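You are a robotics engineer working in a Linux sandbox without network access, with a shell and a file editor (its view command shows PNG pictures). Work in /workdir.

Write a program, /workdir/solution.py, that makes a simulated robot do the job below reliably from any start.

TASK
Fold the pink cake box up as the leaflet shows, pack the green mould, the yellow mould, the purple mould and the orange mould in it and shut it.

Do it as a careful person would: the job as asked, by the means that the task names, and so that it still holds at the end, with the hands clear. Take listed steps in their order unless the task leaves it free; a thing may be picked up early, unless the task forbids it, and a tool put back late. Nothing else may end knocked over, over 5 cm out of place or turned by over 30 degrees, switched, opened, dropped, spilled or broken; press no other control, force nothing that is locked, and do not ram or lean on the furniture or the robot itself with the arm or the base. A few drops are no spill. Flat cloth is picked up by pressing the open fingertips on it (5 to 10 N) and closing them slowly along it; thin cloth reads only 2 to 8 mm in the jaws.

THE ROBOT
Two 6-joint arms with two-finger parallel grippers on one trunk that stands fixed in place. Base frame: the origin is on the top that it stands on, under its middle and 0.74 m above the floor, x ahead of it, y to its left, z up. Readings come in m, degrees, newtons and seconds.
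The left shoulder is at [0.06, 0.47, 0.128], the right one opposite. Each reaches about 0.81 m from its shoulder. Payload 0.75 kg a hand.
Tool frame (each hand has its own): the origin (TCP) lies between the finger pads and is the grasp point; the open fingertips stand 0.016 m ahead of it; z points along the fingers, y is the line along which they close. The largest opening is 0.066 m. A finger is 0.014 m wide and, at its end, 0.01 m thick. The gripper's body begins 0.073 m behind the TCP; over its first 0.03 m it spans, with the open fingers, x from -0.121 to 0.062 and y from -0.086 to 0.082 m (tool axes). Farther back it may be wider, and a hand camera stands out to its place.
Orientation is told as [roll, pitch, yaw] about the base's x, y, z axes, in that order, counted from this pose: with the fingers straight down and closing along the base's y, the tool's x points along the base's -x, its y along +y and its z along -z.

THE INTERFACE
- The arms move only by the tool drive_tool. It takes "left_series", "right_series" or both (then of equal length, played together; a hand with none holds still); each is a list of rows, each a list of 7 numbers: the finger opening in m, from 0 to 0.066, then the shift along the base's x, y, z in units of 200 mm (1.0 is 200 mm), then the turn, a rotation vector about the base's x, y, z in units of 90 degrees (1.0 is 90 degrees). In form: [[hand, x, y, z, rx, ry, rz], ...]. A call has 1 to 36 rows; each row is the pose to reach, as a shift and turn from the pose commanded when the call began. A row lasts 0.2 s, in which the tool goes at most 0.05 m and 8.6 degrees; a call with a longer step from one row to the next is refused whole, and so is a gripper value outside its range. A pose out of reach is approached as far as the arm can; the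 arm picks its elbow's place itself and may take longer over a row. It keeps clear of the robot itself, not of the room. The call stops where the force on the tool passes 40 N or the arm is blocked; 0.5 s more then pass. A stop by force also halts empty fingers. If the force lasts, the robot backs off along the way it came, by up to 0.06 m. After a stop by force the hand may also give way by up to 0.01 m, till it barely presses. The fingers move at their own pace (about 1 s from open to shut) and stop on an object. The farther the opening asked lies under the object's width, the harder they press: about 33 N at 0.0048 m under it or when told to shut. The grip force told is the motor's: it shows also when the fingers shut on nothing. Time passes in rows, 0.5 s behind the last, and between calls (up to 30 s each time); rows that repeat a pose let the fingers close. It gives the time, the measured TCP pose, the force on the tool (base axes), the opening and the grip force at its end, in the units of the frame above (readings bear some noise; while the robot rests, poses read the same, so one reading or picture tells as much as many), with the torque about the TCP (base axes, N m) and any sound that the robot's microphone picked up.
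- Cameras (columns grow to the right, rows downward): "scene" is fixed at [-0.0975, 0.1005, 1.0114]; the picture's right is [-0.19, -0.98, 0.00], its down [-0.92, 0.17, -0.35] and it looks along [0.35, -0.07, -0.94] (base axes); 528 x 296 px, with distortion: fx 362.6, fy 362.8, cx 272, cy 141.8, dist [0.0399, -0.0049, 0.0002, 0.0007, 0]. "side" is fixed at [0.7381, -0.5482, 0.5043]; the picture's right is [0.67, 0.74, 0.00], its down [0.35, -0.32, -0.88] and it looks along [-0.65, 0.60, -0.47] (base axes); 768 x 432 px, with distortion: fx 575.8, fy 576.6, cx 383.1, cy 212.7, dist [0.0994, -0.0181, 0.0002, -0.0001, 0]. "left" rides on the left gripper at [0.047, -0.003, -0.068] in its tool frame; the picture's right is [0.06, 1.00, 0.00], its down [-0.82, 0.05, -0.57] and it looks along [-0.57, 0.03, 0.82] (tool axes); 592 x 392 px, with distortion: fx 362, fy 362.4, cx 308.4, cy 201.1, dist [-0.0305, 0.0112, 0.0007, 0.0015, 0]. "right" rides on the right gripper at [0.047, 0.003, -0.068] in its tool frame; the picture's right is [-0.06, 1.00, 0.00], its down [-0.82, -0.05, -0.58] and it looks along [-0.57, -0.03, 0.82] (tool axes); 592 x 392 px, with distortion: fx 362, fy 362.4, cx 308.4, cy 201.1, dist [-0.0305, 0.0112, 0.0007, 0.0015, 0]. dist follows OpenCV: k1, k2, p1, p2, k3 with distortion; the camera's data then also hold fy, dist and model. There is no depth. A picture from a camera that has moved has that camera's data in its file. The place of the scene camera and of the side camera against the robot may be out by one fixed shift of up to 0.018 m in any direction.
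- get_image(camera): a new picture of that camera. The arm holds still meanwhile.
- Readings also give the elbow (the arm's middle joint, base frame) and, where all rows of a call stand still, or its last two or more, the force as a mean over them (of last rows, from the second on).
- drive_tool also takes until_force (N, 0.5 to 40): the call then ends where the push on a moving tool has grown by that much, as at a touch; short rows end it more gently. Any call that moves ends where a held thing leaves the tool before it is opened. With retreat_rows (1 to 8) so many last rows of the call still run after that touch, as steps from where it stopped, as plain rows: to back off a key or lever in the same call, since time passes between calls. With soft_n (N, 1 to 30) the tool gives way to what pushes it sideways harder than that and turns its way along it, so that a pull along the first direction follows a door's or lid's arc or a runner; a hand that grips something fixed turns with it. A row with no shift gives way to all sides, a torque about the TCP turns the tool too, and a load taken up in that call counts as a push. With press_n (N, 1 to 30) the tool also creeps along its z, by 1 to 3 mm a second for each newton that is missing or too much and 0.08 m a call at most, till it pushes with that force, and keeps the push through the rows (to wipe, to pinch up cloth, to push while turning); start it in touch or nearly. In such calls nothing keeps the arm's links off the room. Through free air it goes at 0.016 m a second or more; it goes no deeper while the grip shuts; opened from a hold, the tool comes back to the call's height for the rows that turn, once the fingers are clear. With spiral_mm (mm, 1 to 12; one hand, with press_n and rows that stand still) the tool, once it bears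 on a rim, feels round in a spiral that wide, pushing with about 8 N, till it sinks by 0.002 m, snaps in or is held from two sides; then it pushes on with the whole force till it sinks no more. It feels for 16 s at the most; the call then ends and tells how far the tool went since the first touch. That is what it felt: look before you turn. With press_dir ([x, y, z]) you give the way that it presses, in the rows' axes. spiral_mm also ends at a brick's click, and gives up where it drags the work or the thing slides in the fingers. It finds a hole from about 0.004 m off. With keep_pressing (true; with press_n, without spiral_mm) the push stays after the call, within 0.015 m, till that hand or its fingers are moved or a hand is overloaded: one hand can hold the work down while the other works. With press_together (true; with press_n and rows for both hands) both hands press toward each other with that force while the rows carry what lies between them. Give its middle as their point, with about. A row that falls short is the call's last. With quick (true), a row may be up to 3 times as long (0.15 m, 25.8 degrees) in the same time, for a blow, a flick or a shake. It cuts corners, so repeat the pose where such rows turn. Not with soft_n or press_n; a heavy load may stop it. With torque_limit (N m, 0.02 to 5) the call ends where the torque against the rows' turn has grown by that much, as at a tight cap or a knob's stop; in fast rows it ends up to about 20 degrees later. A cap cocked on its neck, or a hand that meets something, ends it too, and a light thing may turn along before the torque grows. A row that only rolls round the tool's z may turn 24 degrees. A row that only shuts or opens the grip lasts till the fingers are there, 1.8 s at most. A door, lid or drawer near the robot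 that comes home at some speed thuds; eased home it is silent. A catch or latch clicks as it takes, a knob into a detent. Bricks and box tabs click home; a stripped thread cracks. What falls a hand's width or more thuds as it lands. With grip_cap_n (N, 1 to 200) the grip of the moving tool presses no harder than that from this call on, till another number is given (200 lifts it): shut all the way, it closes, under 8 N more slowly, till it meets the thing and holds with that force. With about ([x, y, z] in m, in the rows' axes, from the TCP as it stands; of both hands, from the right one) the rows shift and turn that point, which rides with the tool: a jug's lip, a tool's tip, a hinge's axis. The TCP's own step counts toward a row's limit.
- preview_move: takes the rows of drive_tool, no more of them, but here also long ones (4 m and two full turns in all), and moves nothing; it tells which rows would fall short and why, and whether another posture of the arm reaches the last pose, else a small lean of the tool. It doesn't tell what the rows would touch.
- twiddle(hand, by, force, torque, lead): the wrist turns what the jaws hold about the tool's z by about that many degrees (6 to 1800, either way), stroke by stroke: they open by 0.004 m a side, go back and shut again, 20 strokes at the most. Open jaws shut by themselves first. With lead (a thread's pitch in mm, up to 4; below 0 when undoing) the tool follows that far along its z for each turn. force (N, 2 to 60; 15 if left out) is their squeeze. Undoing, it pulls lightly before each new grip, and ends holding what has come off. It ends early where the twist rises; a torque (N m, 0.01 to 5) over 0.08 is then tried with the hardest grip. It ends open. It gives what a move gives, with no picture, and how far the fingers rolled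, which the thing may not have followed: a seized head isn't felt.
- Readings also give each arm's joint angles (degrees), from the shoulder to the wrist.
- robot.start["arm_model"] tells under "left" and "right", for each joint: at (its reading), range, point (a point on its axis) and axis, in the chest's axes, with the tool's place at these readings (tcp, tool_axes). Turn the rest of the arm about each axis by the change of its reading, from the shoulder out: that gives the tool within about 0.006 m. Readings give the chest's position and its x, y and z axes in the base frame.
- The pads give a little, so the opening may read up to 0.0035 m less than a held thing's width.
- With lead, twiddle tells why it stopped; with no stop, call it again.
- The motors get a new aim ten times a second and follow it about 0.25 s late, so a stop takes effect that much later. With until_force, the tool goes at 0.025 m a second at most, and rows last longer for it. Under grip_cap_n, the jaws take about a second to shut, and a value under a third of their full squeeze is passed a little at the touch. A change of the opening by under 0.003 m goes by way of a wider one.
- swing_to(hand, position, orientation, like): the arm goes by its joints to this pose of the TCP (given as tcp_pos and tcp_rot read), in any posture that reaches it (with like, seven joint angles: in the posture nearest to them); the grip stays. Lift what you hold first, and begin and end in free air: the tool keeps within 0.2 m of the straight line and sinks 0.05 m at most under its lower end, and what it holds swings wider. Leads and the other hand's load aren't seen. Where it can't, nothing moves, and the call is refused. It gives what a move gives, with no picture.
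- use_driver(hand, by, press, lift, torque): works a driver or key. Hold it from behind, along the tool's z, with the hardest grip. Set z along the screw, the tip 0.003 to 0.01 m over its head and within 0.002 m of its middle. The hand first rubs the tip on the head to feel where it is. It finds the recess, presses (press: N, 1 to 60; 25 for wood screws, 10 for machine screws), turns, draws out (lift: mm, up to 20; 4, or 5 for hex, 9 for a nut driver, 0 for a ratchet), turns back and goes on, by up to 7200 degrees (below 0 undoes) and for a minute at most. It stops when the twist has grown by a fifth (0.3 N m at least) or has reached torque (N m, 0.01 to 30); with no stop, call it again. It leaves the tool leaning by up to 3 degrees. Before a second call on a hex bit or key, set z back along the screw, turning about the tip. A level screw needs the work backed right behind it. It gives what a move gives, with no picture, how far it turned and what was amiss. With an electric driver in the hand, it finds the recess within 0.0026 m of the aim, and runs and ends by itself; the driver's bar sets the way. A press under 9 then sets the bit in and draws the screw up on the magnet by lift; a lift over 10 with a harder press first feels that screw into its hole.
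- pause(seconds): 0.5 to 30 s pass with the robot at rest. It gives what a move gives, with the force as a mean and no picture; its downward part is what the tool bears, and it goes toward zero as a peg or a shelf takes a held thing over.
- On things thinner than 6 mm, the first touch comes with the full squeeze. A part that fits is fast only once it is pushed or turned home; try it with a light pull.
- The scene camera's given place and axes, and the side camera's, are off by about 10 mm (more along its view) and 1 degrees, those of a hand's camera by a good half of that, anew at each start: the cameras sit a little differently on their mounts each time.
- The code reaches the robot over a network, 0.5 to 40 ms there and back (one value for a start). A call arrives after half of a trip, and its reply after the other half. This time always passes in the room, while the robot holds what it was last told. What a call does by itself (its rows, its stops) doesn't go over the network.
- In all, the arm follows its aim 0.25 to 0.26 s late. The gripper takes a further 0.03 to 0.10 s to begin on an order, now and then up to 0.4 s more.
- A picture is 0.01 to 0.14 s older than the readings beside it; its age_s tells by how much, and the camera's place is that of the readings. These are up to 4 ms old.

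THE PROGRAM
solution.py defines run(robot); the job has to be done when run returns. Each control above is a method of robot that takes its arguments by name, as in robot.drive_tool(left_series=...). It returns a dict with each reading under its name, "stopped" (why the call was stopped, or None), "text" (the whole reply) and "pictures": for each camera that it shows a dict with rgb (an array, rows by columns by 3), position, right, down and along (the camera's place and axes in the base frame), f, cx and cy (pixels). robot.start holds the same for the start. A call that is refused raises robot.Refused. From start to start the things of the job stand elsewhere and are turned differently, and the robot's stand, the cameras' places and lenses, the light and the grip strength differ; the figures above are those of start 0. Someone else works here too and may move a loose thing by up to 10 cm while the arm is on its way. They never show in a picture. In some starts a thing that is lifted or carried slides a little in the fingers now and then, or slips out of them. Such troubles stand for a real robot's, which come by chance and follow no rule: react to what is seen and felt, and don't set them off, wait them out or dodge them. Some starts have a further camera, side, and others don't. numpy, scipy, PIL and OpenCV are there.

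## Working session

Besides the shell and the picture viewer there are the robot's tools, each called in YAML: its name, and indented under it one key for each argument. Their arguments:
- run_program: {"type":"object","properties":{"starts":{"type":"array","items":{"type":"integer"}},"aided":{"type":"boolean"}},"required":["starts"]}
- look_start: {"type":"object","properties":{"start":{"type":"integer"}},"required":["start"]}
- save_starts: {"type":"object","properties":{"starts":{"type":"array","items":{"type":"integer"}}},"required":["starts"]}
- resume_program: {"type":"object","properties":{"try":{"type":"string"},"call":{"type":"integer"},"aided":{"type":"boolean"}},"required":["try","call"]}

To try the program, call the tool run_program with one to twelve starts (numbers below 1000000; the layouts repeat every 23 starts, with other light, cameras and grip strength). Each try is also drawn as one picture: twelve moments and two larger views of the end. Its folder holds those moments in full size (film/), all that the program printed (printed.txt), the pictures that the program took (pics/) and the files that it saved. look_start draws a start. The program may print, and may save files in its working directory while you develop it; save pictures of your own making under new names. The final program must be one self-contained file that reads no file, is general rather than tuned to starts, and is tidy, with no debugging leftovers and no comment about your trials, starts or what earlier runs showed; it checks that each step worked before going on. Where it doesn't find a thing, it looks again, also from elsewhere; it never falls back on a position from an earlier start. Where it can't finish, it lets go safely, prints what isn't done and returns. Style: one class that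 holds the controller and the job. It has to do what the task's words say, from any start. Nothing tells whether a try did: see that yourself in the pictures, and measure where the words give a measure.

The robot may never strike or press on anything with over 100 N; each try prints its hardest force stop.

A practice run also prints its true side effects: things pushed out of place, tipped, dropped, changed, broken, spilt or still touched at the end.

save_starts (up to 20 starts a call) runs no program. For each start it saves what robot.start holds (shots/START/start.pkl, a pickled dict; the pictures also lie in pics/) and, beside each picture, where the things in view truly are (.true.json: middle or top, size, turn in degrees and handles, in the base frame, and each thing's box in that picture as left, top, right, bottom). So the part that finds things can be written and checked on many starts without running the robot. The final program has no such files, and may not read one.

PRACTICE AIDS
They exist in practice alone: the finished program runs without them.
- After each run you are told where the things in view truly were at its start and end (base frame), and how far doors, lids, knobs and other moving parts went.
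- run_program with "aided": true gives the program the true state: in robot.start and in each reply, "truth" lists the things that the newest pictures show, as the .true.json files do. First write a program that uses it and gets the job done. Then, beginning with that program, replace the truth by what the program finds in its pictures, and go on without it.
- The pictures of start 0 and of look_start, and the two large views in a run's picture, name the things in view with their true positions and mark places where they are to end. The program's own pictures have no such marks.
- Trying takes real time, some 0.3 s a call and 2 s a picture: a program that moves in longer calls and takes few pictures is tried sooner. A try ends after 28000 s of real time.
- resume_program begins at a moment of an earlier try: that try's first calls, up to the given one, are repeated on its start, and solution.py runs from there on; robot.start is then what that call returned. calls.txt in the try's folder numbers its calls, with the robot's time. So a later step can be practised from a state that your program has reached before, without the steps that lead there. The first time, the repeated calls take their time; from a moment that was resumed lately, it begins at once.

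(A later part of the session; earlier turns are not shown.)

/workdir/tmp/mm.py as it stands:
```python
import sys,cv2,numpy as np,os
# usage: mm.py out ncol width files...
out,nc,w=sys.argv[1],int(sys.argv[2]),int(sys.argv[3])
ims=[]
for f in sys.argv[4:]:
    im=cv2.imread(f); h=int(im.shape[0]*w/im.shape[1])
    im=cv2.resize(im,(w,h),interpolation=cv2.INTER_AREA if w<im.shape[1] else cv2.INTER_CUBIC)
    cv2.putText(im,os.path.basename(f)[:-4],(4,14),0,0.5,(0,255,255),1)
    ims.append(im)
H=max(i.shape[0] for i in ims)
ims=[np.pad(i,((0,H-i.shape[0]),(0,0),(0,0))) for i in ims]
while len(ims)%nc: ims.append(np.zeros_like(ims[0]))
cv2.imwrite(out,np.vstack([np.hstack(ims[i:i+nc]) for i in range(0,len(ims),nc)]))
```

```bash
cd /workdir/dev; cat core.py
```

```text
import sys
DRY='kin' in sys.modules
OTHER={'left':'right','right':'left'}
NAMES={'front':'front wall','back':'back wall','lid':'lid','tuck':'tuck flap'}
for k,n in(('+','right '),('-','left ')): NAMES.update({'fear'+k:n+'front ear','bear'+k:n+'back ear','outer'+k:n+'outer wall','top'+k:n+'wall top','inner'+k:n+'inner wall','wing'+k:n+'lid wing'})
class Hinge:
    """point H, flap direction u at 0 deg, n the way it folds; lengths in mm"""
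    def __init__(s,H,u,n,side=1,lean=0):
        s.H=np.array(H,float); s.u=np.array(u,float); s.n=np.array(n,float); s.ax=np.cross(s.u,s.n); s.side=side; s.lean=lean
    def pt(s,r,z,w=0): return s.H+(s.u*r+s.n*z+s.ax*w)/1e3
    def d(s,t): return s.u*cosd(t)+s.n*sind(t)
    def R(s,t,lean=None): return turn(s.ax,t)@turn(s.u,s.lean if lean is None else lean)@frame(-s.n,s.u*s.side)
    def wp(s,r,z,t,g,at=0,f=0,shut=False,w=0,lean=None):
        """at: -1 inner finger's face, +1 outer finger's face at (r,z)"""
        return (s.pt(r,z,w)-s.d(t)*at*g/2e3,s.R(t,lean),0 if shut else g/1e3,np.array([0,0,-f]) if np.isscalar(f) else f)
    def on(s,r,a,g,**k): return s.wp(r*cosd(a),1.5+r*sind(a),a-90,g,**k)
def arc(p,R,H,ax,a,g=0,step=10):
    return [(H+turn(ax,b)@(p-H),turn(ax,b)@R,g) for b in np.linspace(0,a,2+int(abs(a)/step))[1:]]
class Ctl:
    quiet=(); KP=np.array([110,265,227,40,40,15.])
    def __init__(s,robot,start=None):
        s.rb=robot; s.r=robot.start; s.A={h:Arm(start or s.r,h) for h in SIDE}
        s.off={h:np.zeros(6) for h in SIDE}; s.gap={h:s.r[h+'_finger_gap'] for h in SIDE}; s.dirn={h:np.zeros(6) for h in SIDE}; s.F={h:np.zeros(3) for h in SIDE}
        s.cmd={h:None for h in SIDE}; s.q={}; s.ang={}; s.take(s.r)
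    def init(s):
        for h in SIDE: s.q[h]=s.qnow(h)
    def qnow(s,h): return s.A[h].ik(np.array(s.r[h+'_tcp_pos']),rpy2R(s.r[h+'_tcp_rot']),np.radians(np.array(s.r[h+'_joint angles'])[J6]))+s.off[h]
    def tip(s,h,q): p,R=s.A[h].fk(q); return p+TIP*R[:,2],R
    def pose(s,h): return s.tip(h,s.qnow(h))
    def aim(s,h): return s.tip(h,s.q[h])
    def ik(s,h,p,R,near=None): return s.A[h].ik(p-TIP*R[:,2],R,near)
    def motor(s,h,q,d,f):
        p,R,P,A=s.A[h].fk(q,True)
        ms=[(1,.79,P[1]+.74*(P[2]-P[1])),(2,.32,P[2]+.53*(P[3]-P[2])),(3,.41,P[3]-.05*unit(P[3]-P[2])),(4,.115,P[4]+.047*R[:,2]),(5,.6,p+R@[-.028,0,-.095])]
        t=np.array([sum(A[j]@np.cross(c-P[j],[0,0,-9.81*m]) for k,m,c in ms if k>=j) if j in(1,2) else 0 for j in range(6)])
        band=np.array([.28,.35,.35,.2,.22,.3])+.052*np.abs(t)
        return s.A[h].fk(q-s.off[h]+np.radians(band*d-.16*t)+np.cross(A,p+TIP*R[:,2]-P)@f/s.KP)
    def take(s,r):
        if 'time' in r: s.r=r
        for t in r.get('truth') or []:
            if t['name']=='pink cake box': s.c=np.array([*t['centre'][:2],0]); s.B=Rz(t['yaw']-90); s.bt=t
            for k,n in NAMES.items():
                if t['name']=='pink cake box '+n: s.ang[k]=t['now']
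        s.seen=[k for k,n in NAMES.items() if any(t['name']=='pink cake box '+n for t in r.get('truth') or [])]
        if r.get('stopped'): print('  STOP',r['stopped'][:85])
        for l in r.get('text','').splitlines():
            if any(w in l for w in('click','thud','sound','crack','out of reach')): print('  NOTE',l[:220].replace('approached as far as the arm can',''))
        return r
    def sync(s,h):
        p,R=s.motor(h,s.q[h],s.dirn[h],s.F[h])
        s.take(s.rb.swing_to(hand=h,position=p.tolist(),orientation=R2rpy(R).tolist(),like=np.insert(np.degrees(s.q[h]-s.off[h]),2,0).tolist())); s.cmd[h]=(p,R)
    def track(s,h,way,v,w):
        p0,R0=s.aim(h); g0=s.gap[h]; f0=s.F[h]; q=s.q[h]; out=[]
        for wp in way:
            p,R,g=wp[:3]; f=np.asarray(wp[3],float) if len(wp)>3 else np.zeros(3)
            p=p0 if p is None else np.asarray(p,float); R=R0 if R is None else R; g=g0 if g is None else g
            a=logR(R@R0.T); n=max(1,int(np.ceil(max(np.linalg.norm(p-p0)/(v*.2),np.degrees(np.linalg.norm(a))/(w*.2),abs(g-g0)/.012,np.linalg.norm(f-f0)/5)-1e-6)))
            for t in np.arange(1,n+1)/n:
                q=s.ik(h,p0+t*(p-p0),rv(a*t)@R0,q); out.append((q,g0+t*(g-g0),f0+t*(f-f0)))
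            p0,R0,g0,f0=p,R,g,f
        m=min(s.A[h].margin(o[0]-s.off[h]) for o in out)
        if m<2: print('  !! joint margin',h,round(m,1))
        return out
    def go(s,left=None,right=None,v=.08,w=35,hold=0,**kw):
        return s.play({h:s.track(h,way,v,w) for h,way in(('left',left),('right',right)) if way},hold,**kw)
    def play(s,T,hold=0,**kw):
        n=max(len(t) for t in T.values())+hold; C={}
        for h,t in T.items():
            if s.cmd[h] is None: s.sync(h)
            q=s.q[h]; d=s.dirn[h]; C[h]=[]
            for q1,g,f in t+[t[-1]]*(n-len(t)):
                d=np.clip(d+(q1-q)/np.radians(.1),-1,1); q=q1; C[h].append((*s.motor(h,q,d,f),g,q,d,f))
        i=0
        while i<n:
            r=s.take(s.rb.drive_tool(**{h+'_series':[[float(np.clip(g,0,.066)),*((p-s.cmd[h][0])/.2).tolist(),*(logR(R@s.cmd[h][1].T)/(np.pi/2)).tolist()] for p,R,g,*_ in C[h][i:i+36]] for h in C},**kw))
            why=r['stopped']; i=min(n,i+(int(why.split('row')[1].split()[0]) if why else 36))
            for h in C: p,R,s.gap[h],s.q[h],s.dirn[h],s.F[h]=C[h][i-1]; s.cmd[h]=(p,R)
            for h in C:
                if h+' hand out of reach' in r.get('text',''): s.cmd[h]=s.cmd[h] if why else s.sync(h) or s.cmd[h]
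            if why:
                for h in C:
                    if 'left the tool' not in why: s.q[h]=s.qnow(h); s.dirn[h]=np.zeros(6); s.F[h]=np.zeros(3)
                    s.sync(h)
                if 'left the tool' not in why: s.cmd={h:None for h in SIDE}; raise SystemExit('stop')
        return True
    def clear(s,h,q,g,ang=None,skip=0,but=(),other=True):
        p,R=s.tip(h,q); P=hand_points(p,R,g,skip); J=s.A[h].fk(q,True)[2]
        out=[(P[:,2].min(),'table'),to_panels(P,placed(s.c,s.B,s.ang if ang is None else ang),but),(to_segment(P,np.zeros(3),np.array([-.03,0,.4]))-.04,'pole'),(to_segment(P,s.A[h].sh-[0,0,.12],s.A[h].sh)-.085,'foot')]
        if other:
            o=OTHER[h]; Jo=s.A[o].fk(s.q[o],True)[2]; arm=J[2]+np.linspace(0,1,12)[:,None]*(J[3]-J[2])
            out+=[(to_boxes(P,*s.aim(o),hand_boxes(s.gap[o])),'hand'),(to_segment(P,Jo[2],Jo[3])-.035,'arm'),(to_boxes(arm,*s.aim(o),hand_boxes(s.gap[o]))-.035,'forearm')]
        return min(out)
    def rate(s,h,way,angs=None,skip=2,but=(),other=True):
        q=None; m=99; c=(9,'')
        for i,wp in enumerate(way):
            q=s.ik(h,wp[0],wp[1],q); m=min(m,s.A[h].margin(q-s.off[h])); c=min(c,s.clear(h,q,wp[2],angs and {**s.ang,**angs[i]},skip,but,other))
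        return round(m),round(c[0]*1e3),c[1]
    def travel(s,h,wp):
        a=s.q[h]; b=s.ik(h,*wp[:2]); g=wp[2]; lim=s.A[h].lim+s.off[h][:,None]; best=None
        def up(q,z):
            p,R=s.tip(h,q); r=s.ik(h,np.r_[p[:2],max(z,p[2])],R,q); r[2]=max(r[2],.5); return np.clip(r,lim[:,0]+.05,lim[:,1]-.05)
        ends=[(s.tip(h,q)[0],s.clear(h,q,x)[0]-.002) for q,x in((a,s.gap[h]),(b,g))]; need=0
        def slack(q,x): c=s.clear(h,q,x); return c[0]-min(.02,*[e+.15*np.linalg.norm(s.tip(h,q)[0]-p) for p,e in ends]),c[1]
        for z in(0,.06,.1,.15,.2,.26,.32):
            V=[a,up(a,z),up(b,z),b]; Q=[];G=[]
            for k,(u,v) in enumerate(zip(V,V[1:])):
                (p0,R0),(p1,R1)=s.tip(h,u),s.tip(h,v); n=int(np.ceil(max(np.linalg.norm(p1-p0)/.045,np.abs(v-u).max()/.26,np.linalg.norm(logR(R1@R0.T))/.26)-1e-6))
                if n: T=np.arange(1,n+2)/(n+1); Q+=list(u+(v-u)*((T+(1-np.cos(np.pi*T))/2)/2)[:,None]); G+=list(s.gap[h]+(g-s.gap[h])*(T if k==1 else 0*T+k/2))
            if not Q: return
            c=min(slack(u+(v-u)*t,x) for u,v,x in zip([a]+Q,Q,G) for t in(.33,.67,1))
            if best is None or c[0]>best[0][0]: best=(c,Q,G)
            if c[0]>=need: break
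        c,Q,G=best
        if c[0]<need: print('  !! travel clearance',h,c)
        G[-1]=g; s.play({h:[(q,x,np.zeros(3)) for q,x in zip(Q,G)]},quick=True)
    def pic(s,c): return s.take(s.rb.get_image(camera=c))['pictures'][c]
    def say(s,tag,*hs):
        o=f'{tag} t={s.r["time"]:.0f}'
        for h in hs: o+=f' {h[0].upper()}e{np.round((s.pose(h)[0]-s.aim(h)[0])*1e3,1)} F{np.round(s.r[h+"_wrist_force"])} g{s.r[h+"_finger_gap"]*1e3:.1f}'
        print(o,'| box %.0f %.0f y%.0f t%.0f'%(*s.c[:2]*1e3,s.bt['yaw'],s.bt['tilt']),' '.join(f'{k}={s.ang[k]:.{int(k[:3] in('top','inn','out'))}f}' for k in s.seen if abs(s.ang[k])>1.5 and k not in s.quiet))
    def W(s,x,y,z): return s.c+s.B@np.array([x,y,z])/1e3
    def HG(s,x,y,u,**k): return Hinge(s.W(x,y,0),s.B@[*u,0],UP,**k)
    def back(s,h,d,g):
        s.go(**{h:[(None,None,g)]}); p,R=s.aim(h); s.go(**{h:[(p-R[:,2]*d,R,g)]},v=.15)
    def park(s,h): s.travel(h,(np.array([.3,SIDE[h]*.32,.22]),tilt(90*SIDE[h],0),.066))
    def holdway(s,x,y,az,t,roll,P=14,z=3):
        R=s.B@tilt(az,t,roll); p=s.W(x,y,z+(7*abs(cosd(roll))+10*abs(sind(roll)))*sind(t))
        return [(p+[0,0,.012],R,0),(p,R,0),(p,R,0,[0,0,-P])]
    def hold(s,h,*a,**k):
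        way=s.holdway(*a,**k); s.chk('hold',h,way); s.travel(h,way[0]); s.go(**{h:way[1:]},v=.04)
    def chk(s,tag,h,way,**k):
        r=s.rate(h,way,**k)
        if DRY or r[0]<8 or r[1]<6: print('   ',tag,h,r)
    def do(s,h,way,**k): return s.go(**{h:way},**k)
    def wait(s,t): s.take(s.rb.pause(seconds=t))
    def unhold(s,h):
        p,R=s.aim(h); s.go(**{h:[(p,R,0),(p+[0,0,.015],R,0)]},v=.06)
def cal11(s):
    s.off={'right':np.radians([2.2,.25,.03,-3.5,-1.21,-.52]),'left':np.radians([1.85,-.84,-.29,-1.8,-2.37,.17])}
    s.off['right'][1:3]+=np.radians([-.04*4.8+.1,-.12*3.3-.1]); s.off['left'][1:3]+=np.radians([.09*7+.1,.06*3.4-.1]); s.init()
class Count:
    def __init__(s,rb): s.rb=rb; s.n=0; s.start=rb.start; s.Refused=rb.Refused
    def __getattr__(s,k):
        def f(**a): s.n+=1; return getattr(s.rb,k)(**a)
        return f
def mark(s,name):
    if not DRY: pickle.dump({k:v for k,v in s.__dict__.items() if k not in('rb','A','r')}|{'n':s.rb.n},open(name+'.pkl','wb')); print('MARK',name,s.rb.n)
def begin(robot,run=None,name=None,start=11):
    s=Job(Count(robot),pickle.load(open(f'/workdir/shots/{start}/start.pkl','rb')) if run else None); cal11(s)
    if name:
        d=pickle.load(open(f'/workdir/runs/{run}_start{start}/{name}.pkl','rb')); s.rb.n=d.pop('n'); s.__dict__.update(d)
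        if DRY: s.cmd={h:None for h in SIDE}
    return s
```

```bash
cd /workdir/dev; cat job.py; echo ------; cat e11.py; echo ------; cat e12.py; cat mk.sh; cat dry.py
```

```text
L,R='left','right'; SG={1:'+',-1:'-'}; HAND={1:L,-1:R}; HOME=np.array([.255,-.155,0]); WORK=np.array([.24,-.07,0])
def span(a,b,step): return np.linspace(a,b,2+int(abs(b-a)/step))[1:]
class Job(Ctl):
    def need(s,n,a):
        if not DRY and s.ang[n]<a: raise SystemExit(n+' failed')
    def guess(s,**a):
        s.ang.update({k.replace('P','+').replace('M','-'):v for k,v in a.items()})
    def drag(s,c,yaw,N=5):
        y0=np.degrees(np.arctan2(s.B[1,0],s.B[0,0])); c0=s.c; W={}
        for k,h in sorted(HAND.items()):
            P=np.array([-.015,k*.13,.005]); R0=tilt(90*k,15,90*k)
            ps=[(c0+t*(c-c0)+Rz(y0+t*(yaw-y0))@P,Rz((y0+t*(yaw-y0))/2)@R0) for t in np.linspace(0,1,7)]
            W[h]=[(ps[0][0]+[0,0,.015],ps[0][1],0),(*ps[0],0),(*ps[0],0,[0,0,-N])]+[(p,Q,0,.4*N*unit(p-o[0])-N*UP) for (p,Q),o in zip(ps[1:],ps)]+[(*ps[-1],0),(ps[-1][0]+[0,0,.02],ps[-1][1],0)]
            s.chk('drag',h,W[h]); s.travel(h,W[h][0])
        s.go(**{h:W[h][1:3] for h in W},v=.04); s.say('down',L,R)
        n=max(len(s.track(h,W[h][3:-2],.05,30)) for h in W); T={h:s.track(h,W[h][3:-2],.05,30) for h in W}
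        s.play(T); s.say('dragged',L,R); s.go(**{h:W[h][-2:] for h in W},v=.05)
        if DRY: s.c=c; s.B=Rz(yaw)
    def back_ear(s,k,N=8,top=160):
        h=HAND[k]; o=OTHER[h]; F=s.HG(-78,105*k,(0,k),side=k)
        def P(a,n=0,dz=0):
            if a<90: return F.wp(49*cosd(a)+10+1.5*sind(a),np.clip(49*sind(a)-dz,1,36.5),0,0,f=-n*F.d(min(a,45)))
            return F.wp(35*cosd(a)+1.5*sind(a)+10,1.5+35*sind(a)-1.5*cosd(a),0,0)
        s.travel(h,F.wp(63,60,0,0)); s.hold(o,*((-82,-62,0,33,270) if k>0 else (-82,60,90,25,180)))
        over=[P(a,5*(a<55),9) for a in span(10,top,8)]
        s.chk('ear',h,over,but=list(PANELS))
        s.do(h,[F.wp(66,8,0,0)]); s.do(h,[F.wp(66,-3,0,0)],v=.03); s.say('ear down',h); F.H[2]=0 if DRY else s.pose(h)[0][2]
        s.do(h,[F.wp(66,.3,0,0),F.wp(56,.3,0,0)],v=.03); s.say('ear at',h)
        if not DRY: F.H+=F.u*((s.pose(h)[0]-F.pt(59,0))@F.u); print(F.H-s.W(-78,105*k,0))
        over=[P(a,5*(a<55),9) for a in span(10,top,8)]
        s.do(h,[F.wp(59,1,0,0,f=-N*F.u)],v=.03); s.say('ear in',h)
        s.do(h,[P(a,N) for a in span(0,36,12)],v=.08); s.say('ear up',h)
        s.do(h,[P(36),F.wp(64,20,0,0),F.wp(64,2.5,0,0),F.wp(58,2.5,0,0)],v=.06); s.say('again',h)
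        s.do(h,over,v=.06); s.wait(2); s.say('ear over',h)
        s.do(h,[P(a,0,9) for a in span(top,65,15)]+[F.wp(45,70,0,0)],v=.1); s.unhold(o); s.say('ear free'); s.need('bear'+SG[k],70)
        if DRY: s.ang['bear'+SG[k]]=88
    def front_wall(s,top=138,wait=20):
        E=s.HG(-80,105,(0,1),side=1); F=s.HG(54.1,-25,(1,0),side=-1); r=40; lift=np.array([0,0,.055])
        s.travel(R,F.wp(72,25,-48,66,1))
        way=[E.wp(0,65,0,36),E.wp(0,25,0,36)]; s.chk('handle',L,way); s.travel(L,way[0]); s.do(L,way[1:]); s.do(L,[E.wp(0,25,0,0)],hold=2)
        p,Q=s.aim(L); s.do(L,[(p+lift,Q,0)]); s.pic('scene'); s.say('lifted',L)
        way=[F.wp(70,12,-48,66,1),F.wp(33,12,-48,66,1)]; s.chk('scoop',R,way+[F.on(r,a,3) for a in span(45,top,10)],but=list(PANELS),other=False)
        s.do(R,way); s.say('under',R)
        s.do(L,[(p+[0,0,.004],Q,0)]); s.back(L,.05,.03); s.say('let go',R)
        s.hold(L,38,45,110,30,0,P=16); s.say('held',L,R); F=s.HG(54.1,-25,(1,0),side=-1)
        def lower(a,g): b=max(a,42); return F.wp(56.5*cosd(a)+1.5*sind(a)-20*cosd(b),1.5+56.5*sind(a)-1.5*cosd(a)-20*sind(b),b-90,g,1)
        s.do(R,[lower(*w) for w in((32,50),(40,36),(46,22),(52,12))],v=.05); s.say('swept',R)
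        s.do(R,[F.on(r,52,3,shut=True)],hold=2); s.say('pinched',R); s.need('front',30)
        s.unhold(L); s.travel(L,(s.W(0,230,110),s.B@tilt(90,0,90),0)); mark(s,'pinched')
    def overbend(s,top=149,wait=12):
        F=s.HG(54.1,-25,(1,0),side=-1); r=40
        s.do(R,[F.on(r,a,3,shut=True,f=3) for a in span(52,top,10)]); s.wait(wait); s.say('top',R)
        s.do(R,[F.on(r,a,3,shut=True,f=2) for a in span(top,90,10)]); s.back(R,.04,.03); s.say('90',R); s.guess(front=90) if DRY else 0
    def grab_front(s,h,P=8):
        k=SIDE[h]; F=s.HG(54.1,50*k,(1,0),side=-k,lean=-20*k); way=[F.on(75,90,30),F.on(38,90,30)]
        s.chk('grab',h,way); s.travel(h,way[0]); s.do(h,way[1:]); s.do(h,[F.on(38,90,0)]); s.do(h,[F.on(38,90,0,f=P)],hold=1); s.say('grabbed',h)
    def front_ear(s,k,top=158):
        h=HAND[k]; Q=s.B@DOWN
        def P(e,rho=32,out=0):
            n=1.5+out+8*abs(cosd(e))+10*abs(sind(e)); return (s.W(54.1-rho*sind(e)+n*cosd(e),k*(105+rho*cosd(e)+n*sind(e)),28),Q,0)
        a=P(-10,out=10); way=[(a[0]+[0,0,.045],Q,0),a]+[P(e) for e in span(0,top,12)]
        s.chk('front ear',h,way); s.travel(h,way[0]); s.do(h,way[1:],v=.07); s.wait(3); s.say('ear over',h)
        s.do(h,[P(e) for e in span(top,70,20)]+[(P(70)[0]+[0,0,.045],Q,0)],v=.1); s.say('ear free',h)
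        if DRY: s.ang['fear'+SG[k]]=88
    def flap(s,th,ta,ia,d,off=1.5):
        """point on the outer face of the inner wall, d from its crease, and that wall's direction"""
        a=th+ta+ia; e=lambda x:np.array([cosd(x),sind(x)])
        return (*([0,1.5]+56.1*e(th)+6.8*e(th+ta)+d*e(a)+off*e(a-90)),a)
    def flap_up(s,k):
        h=HAND[k]; o=OTHER[h]; F=s.HG(0,108.2*k,(0,k),side=k)
        def P(th,ta):
            r,z,a=s.flap(th,ta,ta,28); t=np.clip(a-105,-50,-10); return F.wp(r+10*cosd(t),z+10*sind(t),t,0)
        way=[F.wp(135,22,-50,0),F.wp(96,22,-50,0)]; push=[P(a,.35*a) for a in span(20,90,10)]+[P(90,45)]
        s.chk('flap',h,way+push,but=list(PANELS)); s.travel(h,F.wp(140,30,-50,0))
        p,Q=s.aim(o); f=s.F[o]; s.do(o,[(p,Q,0),(p+[0,0,.055],Q,0)]); s.say('lifted',o)
        s.do(h,way); s.do(o,[(p,Q,0),(p,Q,0,f*1.5)]); s.say('under',h,o)
        s.do(h,push,v=.06); s.say('pushed',h,o)
        s.do(h,[F.wp(20,85,-10,0),F.wp(65,90,-10,0),F.wp(70,125,-10,0)],v=.12); s.do(o,[(p,Q,0,f)]); s.say('free',h)
        if DRY: s.ang.update({'outer'+SG[k]:45,'top'+SG[k]:20,'inner'+SG[k]:20})
    def back_wall(s):
        F=s.HG(-54.1,-105,(-1,0)); Q=s.B@tilt(180,50,0); p=F.pt(24,29); swing=arc(p,Q,F.pt(0,1.5),F.ax,93)
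        way=[(p-Q[:,2]*.04,Q,.03),(p,Q,.03)]; s.chk('swing',R,way+swing,angs=[{'back':a} for a in(0,0,*span(0,95,10))],but=['bear-'],other=False)
        s.travel(R,way[0]); s.hold(L,-12,45,60,25,0,P=16); s.do(R,way[1:]); s.do(R,[(p,Q,0)],hold=2); s.say('ear',R)
        for i in(0,2,4,6): s.do(R,swing[i:i+2]); s.say('swing',R)
        s.do(R,[(*w,s.B@[3,0,-5]) for w in swing[8:]]+[(*swing[-1],-6*UP)]); s.say('90',R); s.wait(8)
        d=WORK-s.c; (p,Q),(p2,Q2)=s.aim(R),s.aim(L); f=2*unit(d)
        s.go(right=[(p,Q,0,-4*UP)],left=[(p2,Q2,0,-5*UP)]); s.go(right=[(p+d,Q,0,f-4*UP)],left=[(p2+d,Q2,0,f-5*UP)]); s.do(R,[(p+d,Q,0,-8*UP)]); s.say('shifted',R)
        if DRY: s.ang['back']=90; s.c=WORK
        s.unhold(L); s.say('held',R)
    def roll(s,k):
        h=HAND[k]; F=s.HG(6,108.2*k,(0,k),side=k,lean=10*k)
        def P(th,ta):
            r,z,a=s.flap(th,ta,ta,28); return F.wp(r+10,z,0,64,-1)
        def D(b,d,out):
            r,z,a=s.flap(90,90,b,d); g=min(64,1.5+out-r); return F.wp(r,z,0,g,-1)
        a=F.wp(92,72,0,64,-1); push=[a]+[P(a,.35*a) for a in(70,80,90)]+[P(90,40),F.wp(-40,63,0,64,-1)]
        down=[D(0,38,18),D(15,38,10),D(30,38,2),D(45,38,0),D(60,38,0),D(75,38,0),D(90,38,0)]
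        s.chk('roll',h,push+down,but=[n+SG[k] for n in('outer','top','inner')]); s.travel(h,(a[0]+[0,0,.05],*a[1:]))
        s.do(h,push[:3],v=.06); s.say("mid",h); s.do(h,push[3:],v=.06); s.say("over",h)
        s.do(h,down[:3],v=.03); s.say('30',h); s.do(h,down[3:5],v=.03); s.say('60',h); s.do(h,down[5:],v=.03); s.say('90',h)
        s.do(h,[(None,None,0)],hold=3); s.say('squeezed',h); mark(s,'squeezed')
        s.do(h,[(None,None,.03)]); s.say('opened',h); s.back(h,.07,.03); s.say('away',h)
------
def run(robot):
    s=begin(robot)
    s.park(R); s.pic('scene')
    s.drag(np.array([.25,-.09,0]),0); s.say('home')
    s.back_ear(-1); s.back_ear(1); s.pic('scene'); s.drag(HOME,0); s.pic('scene'); mark(s,'ears')
    s.front_wall(); s.overbend(); s.pic("scene"); mark(s,'front'); s.grab_front(R); s.front_ear(1); mark(s,'fear')
    s.flap_up(1); s.back(R,.05,.03); mark(s,'flap')
    s.back_wall(); s.pic('scene'); mark(s,'back'); s.roll(1); s.pic('scene'); s.say('end'); mark(s,'roll')
------
def run(robot):
    s=begin(robot,'044','squeezed'); s.quiet=('fear-','bear-','bear+'); s.pic('left')
    p,Q=s.aim(L); p=s.pose(L)[0]; s.do(L,[(p,Q,0,-3*UP)],hold=2); s.say('full',L)
    for c in(12,8):
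        s.do(L,[(p,Q,0,-3*UP)],hold=3,grip_cap_n=c); s.say(f'cap {c}',L)
        for a in(4,8,12):
            s.do(L,[(p+[0,0,.00015*a],turn(s.B[:,0],a)@Q,0,-6*UP)],hold=2); s.say(f'roll {a}',L)
            if s.ang['top+']>84: break
        else:
            s.do(L,[(p,Q,0,-6*UP)],hold=2); s.say('back',L); continue
        break
    s.do(L,[(s.pose(L)[0],s.aim(L)[1],0)]); s.do(L,[(None,None,.045)],grip_cap_n=200); s.say('open'); s.back(L,.04,.045); s.pic('left'); s.say('away'); mark(s,'roll')
cat geo.py core.py "$@" | sed '/^if __name__/,/^    print(tilt/d' > ../solution.py
"""kinematic dry run of solution.py: perfect robot, constant truth"""
import sys,pickle,json,runpy,numpy as np
from kin import Kin,R2rpy,rpy2R,rv,logR,J6
class Robot:
    class Refused(Exception): pass
    def __init__(s,n=11,angles={}):
        d=pickle.load(open(f'/workdir/shots/{n}/start.pkl','rb')); s.start=d; s.t=0; s.n=0
        tr=json.load(open(f'/workdir/shots/{n}/pics/000_scene.true.json')); tr=tr if isinstance(tr,list) else tr['things']
        b=[t for t in tr if t['name']=='pink cake box']
        d['truth']=b+[dict(name='pink cake box '+k,now=v) for k,v in angles.items()]+[t for t in tr if t['name']=='mould']
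        s.K={h:Kin(d,h) for h in('left','right')}; s.q={h:s.K[h].q0.copy() for h in s.K}; s.g={h:.066 for h in s.K}; s.c={h:s.K[h].fk(s.q[h]) for h in s.K}
    def reply(s):
        r=dict(s.start); r.pop('truth'); r['time']=round(s.t,1); r['stopped']=None; s.n+=1
        for h in s.K:
            p,R=s.K[h].fk(s.q[h]); r[h+'_tcp_pos']=p; r[h+'_tcp_rot']=R2rpy(R); r[h+'_joint angles']=np.insert(np.degrees(s.q[h]),2,0).tolist(); r[h+'_finger_gap']=s.g[h]
        return r
    def swing_to(s,hand,position,orientation,like):
        s.q[hand],e=s.K[hand].ik(np.array(position),rpy2R(orientation),np.radians(np.array(like)[J6])); s.c[hand]=(np.array(position),rpy2R(orientation)); s.t+=2.5; return s.reply()
    def drive_tool(s,**k):
        for h in s.K:
            p0,R0_=s.c[h]; a=np.zeros(7)
            for row in k.get(h+'_series',[]):
                row=np.array(row); p=p0+row[1:4]*.2; R=rv(row[4:]*np.pi/2)@R0_
                if np.linalg.norm(p-s.c[h][0])>.05*(3 if k.get("quick") else 1) or np.degrees(np.linalg.norm(logR(R@s.c[h][1].T)))>8.6*(3 if k.get("quick") else 1): print('!! REFUSED step',h,s.t)
                s.q[h],e=s.K[h].ik(p,R,s.q[h]); s.c[h]=(p,R); s.g[h]=row[0]
        s.t+=.5+.2*len(k.get('left_series') or k['right_series']); return s.reply()
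    def get_image(s,camera): return {'pictures':{camera:s.start['pictures'][camera]}}
    def pause(s,seconds): s.t+=seconds; return s.reply()
if __name__=='__main__':
    A={}
    A.update(eval(sys.argv[1]) if len(sys.argv)>1 else {})
    rb=Robot(11,A); runpy.run_path('/workdir/solution.py')['run'](rb); print(rb.t,rb.n)
```

```bash
cd /workdir; for r in 044 045 043; do echo == $r; cat runs/${r}_start11/printed.txt | cut -c1-220; tail -25 runs/${r}_start11/calls.txt | cut -c1-120; ls runs/${r}_start11/ runs/${r}_start11/pics; done; ls start0 start0/pics
```

```text
== 044
grabbed t=303 Re[-3.3 -1.1 -3.1] F[7. 4. 1.] g2.3 | box 241 -137 y83 t0 front=92 fear+=88 outer+=45 top+=32 inner+=1 fear-=-11 bear-=87
    roll left (7, 4, 'fear+')
over t=309 Le[2.9 2.7 2.3] F[-6. 19.  0.] g63.9 | box 241 -137 y83 t0 front=92 fear+=90 bear+=87 outer+=90 top+=67 inner+=15 fear-=-11 bear-=87
MARK over 107
down t=310 Le[3.1 1.7 1.9] F[-3. 12.  3.] g63.9 | box 241 -137 y83 t0 front=92 fear+=90 bear+=87 outer+=90 top+=69 inner+=22 fear-=-11 bear-=87
down t=311 Le[ 2.7 -0.   0.5] F[ 3. -5.  4.] g63.9 | box 240 -137 y83 t0 front=92 fear+=90 bear+=87 outer+=90 top+=70 inner+=38 fear-=-11 bear-=87
down t=312 Le[1.3 0.2 4.2] F[-6. 18.  0.] g54.0 | box 240 -137 y83 t0 front=91 fear+=89 bear+=87 outer+=87 top+=80 inner+=40 fear-=-11 bear-=87
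down t=313 Le[ 0.3 -1.6  4. ] F[-6. 19. -0.] g46.6 | box 240 -137 y83 t0 front=91 fear+=89 bear+=87 outer+=87 top+=80 inner+=54 fear-=-11 bear-=87
down t=314 Le[-1.4 -2.   2.4] F[  4. -11.   6.] g40.2 | box 240 -138 y83 t0 front=92 fear+=89 bear+=87 outer+=88 top+=78 inner+=73 fear-=-11 bear-=87
  STOP stopped in row 2 (left hand): the held thing left the tool; the commanded pose is now
down t=316 Le[-1.2 -2.3  2.7] F[  8. -24.  -0.] g34.5 | box 240 -138 y83 t0 front=92 fear+=89 bear+=87 outer+=88 top+=76 inner+=84 fear-=-11 bear-=87
MARK down 114
squeezed t=318 Le[-0.3 -6.3  9. ] F[  6. -20.   3.] g14.2 | box 241 -139 y83 t0 front=92 fear+=90 bear+=87 outer+=90 top+=64 inner+=116 fear-=-11 bear-=87
MARK squeezed 115
down t=319 Le[-0.2 -6.3  8.8] F[  5. -14.  10.] g13.8 | box 241 -139 y83 t0 front=92 fear+=90 bear+=87 outer+=90 top+=64 inner+=116 fear-=-11 bear-=87
open t=322 | box 241 -138 y83 t0 front=92 fear+=90 bear+=87 outer+=89 top+=64 inner+=104 fear-=-11 bear-=87
  !! joint margin left -7.7
away t=324 | box 241 -138 y83 t0 front=92 fear+=88 bear+=87 outer+=52 top+=43 inner+=66 fear-=-11 bear-=87
MARK roll 121
97 294.4 s drive_tool
98 296.4 s drive_tool
99 297.1 s drive_tool
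100 298.2 s drive_tool
101 299.1 s drive_tool
102 299.1 s get_image
103 300.5 s drive_tool
104 301.8 s drive_tool
105 302.7 s drive_tool
106 304.1 s drive_tool
107 308.8 s drive_tool
108 309.8 s drive_tool
109 310.9 s drive_tool
110 311.8 s drive_tool
111 312.7 s drive_tool
112 314.2 s drive_tool
113 315.2 s drive_tool
114 316.0 s swing_to
115 317.9 s drive_tool
116 319.4 s drive_tool
117 320.4 s drive_tool
118 321.9 s drive_tool
119 322.6 s drive_tool
120 323.5 s drive_tool
121 323.5 s get_image
runs/044_start11/:
calls.txt
down.pkl
film
film.png
over.pkl
pics
printed.txt
roll.pkl
solution.py
squeezed.pkl

runs/044_start11/pics:
135_scene.json
135_scene.png
155_left.json
155_left.png
== 045
full t=319 Le[2.3 0.  3.2] F[-1.  6.  5.] g14.0 | box 244 -139 y82 t1 front=92 fear+=90 outer+=90.5 top+=62.5 inner+=117.2
cap 12 t=320 Le[ 2.6 -0.1  3. ] F[-1.  7.  5.] g14.9 | box 244 -139 y82 t1 front=92 fear+=90 outer+=90.5 top+=62.8 inner+=116.9
  !! joint margin left -0.4
roll 4 t=322 Le[ 3.8 -0.7  0.8] F[0. 4. 7.] g17.5 | box 245 -141 y82 t1 front=92 fear+=90 outer+=90.5 top+=63.2 inner+=116.5
  !! joint margin left -7.7
roll 8 t=323 Le[ 0.9 -5.4  0.3] F[ 2. -1.  5.] g19.7 | box 240 -139 y83 t0 front=92 fear+=90 outer+=90.4 top+=63.6 inner+=116.2
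  !! joint margin left -7.7
roll 12 t=324 Le[-1.7 -9.3  2.3] F[ 1. -7.  7.] g21.4 | box 234 -133 y83 t0 front=92 fear+=90 outer+=90.4 top+=64.5 inner+=115.3
back t=326 Le[-1.8  1.9 -2.3] F[-2.  7. -1.] g16.3 | box 240 -138 y83 t0 front=92 fear+=90 outer+=90.4 top+=64.3 inner+=115.5
cap 8 t=327 Le[-0.6  0.9 -2. ] F[  7. -20.   1.] g16.3 | box 241 -139 y83 t0 front=92 fear+=90 outer+=90.4 top+=64.2 inner+=115.5
  !! joint margin left -0.5
roll 4 t=329 Le[ 2.2  0.9 -1.8] F[-6. 17.  4.] g18.5 | box 243 -140 y82 t0 front=92 fear+=90 outer+=90.4 top+=64.4 inner+=115.4
  !! joint margin left -7.7
roll 8 t=330 Le[-0.  -3.7 -1.2] F[-2.  6.  6.] g20.7 | box 239 -138 y83 t0 front=92 fear+=90 outer+=90.4 top+=64.6 inner+=115.2
  !! joint margin left -7.7
roll 12 t=331 Le[-2.1 -9.8  0.6] F[  4. -15.   7.] g23.0 | box 234 -133 y84 t0 front=92 fear+=90 outer+=90.3 top+=65.5 inner+=114.3
back t=333 Le[-1.3  2.5 -8. ] F[-1.  0. -4.] g18.0 | box 240 -138 y83 t0 front=92 fear+=90 outer+=90.4 top+=64.7 inner+=115.1
open t=336 | box 241 -138 y83 t1 front=92 fear+=89 outer+=88.8 top+=61.4 inner+=102.4
  !! joint margin left 1.3
away t=338 | box 241 -138 y83 t1 front=92 fear+=89 outer+=78.3 top+=47.8 inner+=76.0
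MARK roll 132
108 309.8 s drive_tool
109 310.9 s drive_tool
110 311.8 s drive_tool
111 312.7 s drive_tool
112 314.2 s drive_tool
113 315.2 s drive_tool
114 316.0 s swing_to
115 317.9 s drive_tool
116 317.9 s get_image
117 319.1 s drive_tool
118 320.4 s drive_tool
119 321.5 s drive_tool
120 322.6 s drive_tool
121 324.3 s drive_tool
122 325.6 s drive_tool
123 326.9 s drive_tool
124 328.6 s drive_tool
125 329.7 s drive_tool
126 331.3 s drive_tool
127 332.8 s drive_tool
128 334.3 s drive_tool
129 336.2 s drive_tool
130 336.9 s drive_tool
131 338.1 s drive_tool
132 338.1 s get_image
runs/045_start11/:
calls.txt
film
film.png
pics
printed.txt
roll.pkl
solution.py

runs/045_start11/pics:
152_left.json
152_left.png
169_left.json
169_left.png
== 043
full t=360 Le[-1.2  1.1  3.2] F[-6.  8. -4.] g8.2 | box 242 -75 y83 t0 back=88 outer+=90 top+=70 inner+=110 fear-=-11 bear-=90
roll 5 t=361 Le[ 2.5 -2.9  1.2] F[-4.  9.  4.] g9.6 | box 243 -79 y82 t0 back=88 outer+=90 top+=70 inner+=110 fear-=-11 bear-=92
roll 10 t=362 Le[ 3.7 -2.2  1.4] F[-5. 14.  6.] g12.3 | box 244 -79 y82 t0 back=88 outer+=90 top+=70 inner+=110 fear-=-11 bear-=92
roll 15 t=363 Le[ 5.  -1.5  1.4] F[-6. 17.  6.] g15.1 | box 244 -80 y81 t0 back=88 outer+=90 top+=71 inner+=109 fear-=-11 bear-=93
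roll 20 t=364 Le[ 5.8 -1.2  1.5] F[-6. 16.  6.] g18.1 | box 245 -81 y81 t0 back=88 outer+=90 top+=72 inner+=108 fear-=-11 bear-=93
MARK rolled 140
drag 12 t=366 Le[ 5.2 -1.3  0.1] F[-0.  4. 14.] g19.4 | box 244 -81 y81 t0 back=88 outer+=90 top+=72 inner+=108 fear-=-11 bear-=93
drag 17 t=367 Le[ 5.2 -1.3  0. ] F[ 4. -4. 21.] g19.4 | box 244 -81 y81 t0 front=87 back=88 outer+=90 top+=72 inner+=108 fear-=-11 bear-=93
drag 22 t=368 Le[ 5.4 -1.2 -0.9] F[-3. 11. 22.] g19.5 | box 244 -81 y81 t0 front=87 back=88 outer+=90 top+=72 inner+=108 fear-=-11 bear-=93
open t=371 | box 245 -81 y81 t0 front=87 back=88 outer+=89 top+=65 inner+=104 fear-=-11 bear-=93
  !! joint margin left -7.7
away t=373 | box 245 -81 y81 t1 fear+=88 bear+=88 top+=41 inner+=66 fear-=-11 bear-=93
MARK roll 148
124 346.4 s drive_tool
125 347.7 s swing_to
126 348.8 s drive_tool
127 350.3 s drive_tool
128 350.3 s get_image
129 351.5 s drive_tool
130 353.0 s drive_tool
131 354.5 s drive_tool
132 356.1 s drive_tool
133 357.6 s drive_tool
134 357.6 s get_image
135 359.1 s drive_tool
136 360.1 s drive_tool
137 361.0 s drive_tool
138 361.9 s drive_tool
139 362.8 s drive_tool
140 363.9 s drive_tool
141 365.8 s drive_tool
142 366.9 s drive_tool
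143 368.0 s drive_tool
144 369.5 s drive_tool
145 371.3 s drive_tool
146 372.0 s drive_tool
147 373.2 s drive_tool
148 373.2 s get_image
runs/043_start11/:
calls.txt
film
film.png
pics
printed.txt
roll.pkl
rolled.pkl
solution.py

runs/043_start11/pics:
173_left.json
173_left.png
188_left.json
188_left.png
start0:
pics

start0/pics:
000_left.json
000_left.png
000_right.json
000_right.png
000_scene.json
000_scene.png
000_side.json
000_side.png
```

View /workdir/runs/045_start11/film.png

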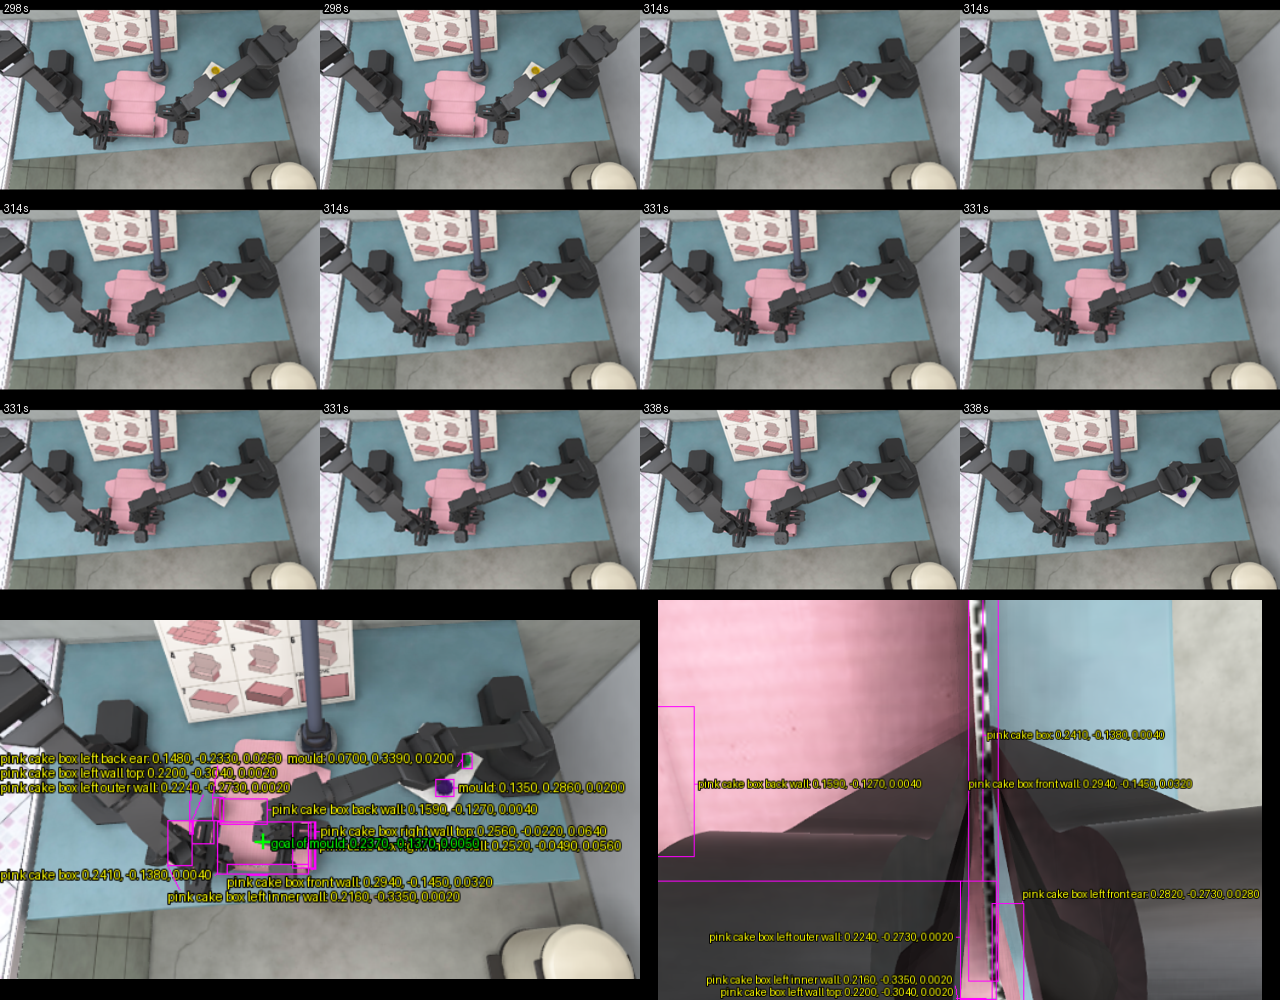

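```bash
cd /workdir; python3 - <<'E'
import json
tr=json.load(open('shots/11/pics/000_scene.true.json'))
tr=tr if isinstance(tr,list) else tr['things']
for t in tr: print(t)
E
python3 tmp/mm.py tmp/v.png 2 640 runs/044_start11/pics/155_left.png runs/045_start11/pics/152_left.png runs/045_start11/pics/169_left.png runs/043_start11/pics/188_left.png
```

```text
{'name': 'pink cake box', 'centre': [0.222, -0.118, 0.002], 'size': [0.216, 0.108, 0.003], 'yaw': 89.0, 'tilt': 0, 'foot_top_z': [0.0, 0.003], 'box': [184, 159, 264, 202]}
{'name': 'mould', 'centre': [0.07, 0.339, 0.02], 'size': [0.043, 0.043, 0.021], 'yaw': -129.0, 'tilt': 0, 'foot_top_z': [0.01, 0.031], 'box': [374, 108, 389, 122]}
{'name': 'pink cake box inside', 'top': [0.218, -0.118, 0.003], 'size': [0.172, 0.081], 'yaw': 89.0}
{'name': 'mould', 'centre': [0.017, 0.274, 0.02], 'size': [0.043, 0.043, 0.021], 'yaw': -122.0, 'tilt': 0, 'foot_top_z': [0.01, 0.031], 'box': [349, 93, 364, 107]}
{'name': 'mould', 'centre': [0.135, 0.286, 0.02], 'size': [0.043, 0.043, 0.021], 'yaw': -115.0, 'tilt': 0, 'foot_top_z': [0.01, 0.031], 'box': [359, 130, 374, 145]}
{'name': 'mould', 'centre': [0.083, 0.221, 0.02], 'size': [0.043, 0.043, 0.021], 'yaw': -108.0, 'tilt': 0, 'foot_top_z': [0.01, 0.031], 'box': [332, 114, 349, 129]}
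{'name': 'pink cake box left inner wall', 'centre': [0.218, -0.317, 0.002], 'handles': [[0.217, -0.337, 0.002]], 'moves': 'turns', 'axis': [-1.0, 0.02, 0.0], 'pivot': [0.218, -0.289, 0.002], 'now': 0.0, 'shut_open': [90.0, 0.0], 'box': [139, 165, 162, 202]}
{'name': 'pink cake box left front ear', 'centre': [0.3, -0.248, 0.002], 'handles': [[0.296, -0.267, 0.002]], 'moves': 'turns', 'axis': [-1.0, 0.02, 0.0], 'pivot': [0.302, -0.225, 0.002], 'now': -0.0, 'shut_open': [90.0, 0.0], 'box': [165, 202, 185, 222]}
{'name': 'pink cake box left wall top', 'centre': [0.218, -0.286, 0.002], 'moves': 'turns', 'axis': [-1.0, 0.02, 0.0], 'pivot': [0.219, -0.283, 0.002], 'now': 0.0, 'shut_open': [90.0, 0.0], 'box': [160, 165, 164, 202]}
{'name': 'pink cake box left outer wall', 'centre': [0.219, -0.255, 0.002], 'moves': 'turns', 'axis': [-1.0, 0.02, 0.0], 'pivot': [0.22, -0.227, 0.002], 'now': -0.0, 'shut_open': [90.0, 0.0], 'box': [162, 163, 185, 203]}
{'name': 'small white board', 'centre': [0.076, 0.28, 0.005], 'size': [0.17, 0.17, 0.01], 'yaw': -129.0, 'tilt': 0, 'foot_top_z': [0.0, 0.01], 'box': [319, 85, 399, 160]}
{'name': 'pink cake box right inner wall', 'centre': [0.226, 0.08, 0.002], 'handles': [[0.226, 0.1, 0.002]], 'moves': 'turns', 'axis': [1.0, -0.02, 0.0], 'pivot': [0.225, 0.053, 0.002], 'now': 0.0, 'shut_open': [90.0, 0.0], 'box': [284, 159, 306, 196]}
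{'name': 'pink cake box left back ear', 'centre': [0.139, -0.245, 0.002], 'handles': [[0.142, -0.264, 0.002]], 'moves': 'turns', 'axis': [-1.0, 0.02, 0.0], 'pivot': [0.137, -0.222, 0.002], 'now': 0.0, 'shut_open': [90.0, 0.0], 'box': [168, 144, 186, 163]}
{'name': 'pink cake box right wall top', 'centre': [0.225, 0.05, 0.002], 'moves': 'turns', 'axis': [1.0, -0.02, 0.0], 'pivot': [0.225, 0.046, 0.002], 'now': 0.0, 'shut_open': [90.0, 0.0], 'box': [282, 159, 286, 196]}
{'name': 'pink cake box front wall', 'centre': [0.304, -0.12, 0.002], 'moves': 'turns', 'axis': [-0.02, -1.0, 0.0], 'pivot': [0.276, -0.119, 0.002], 'now': -0.0, 'shut_open': [90.0, 0.0], 'box': [184, 197, 264, 223]}
{'name': 'pink cake box right front ear', 'centre': [0.305, 0.009, 0.002], 'handles': [[0.302, 0.027, 0.002]], 'moves': 'turns', 'axis': [1.0, -0.02, 0.0], 'pivot': [0.307, -0.015, 0.002], 'now': -0.0, 'shut_open': [90.0, 0.0], 'box': [262, 198, 281, 217]}
```

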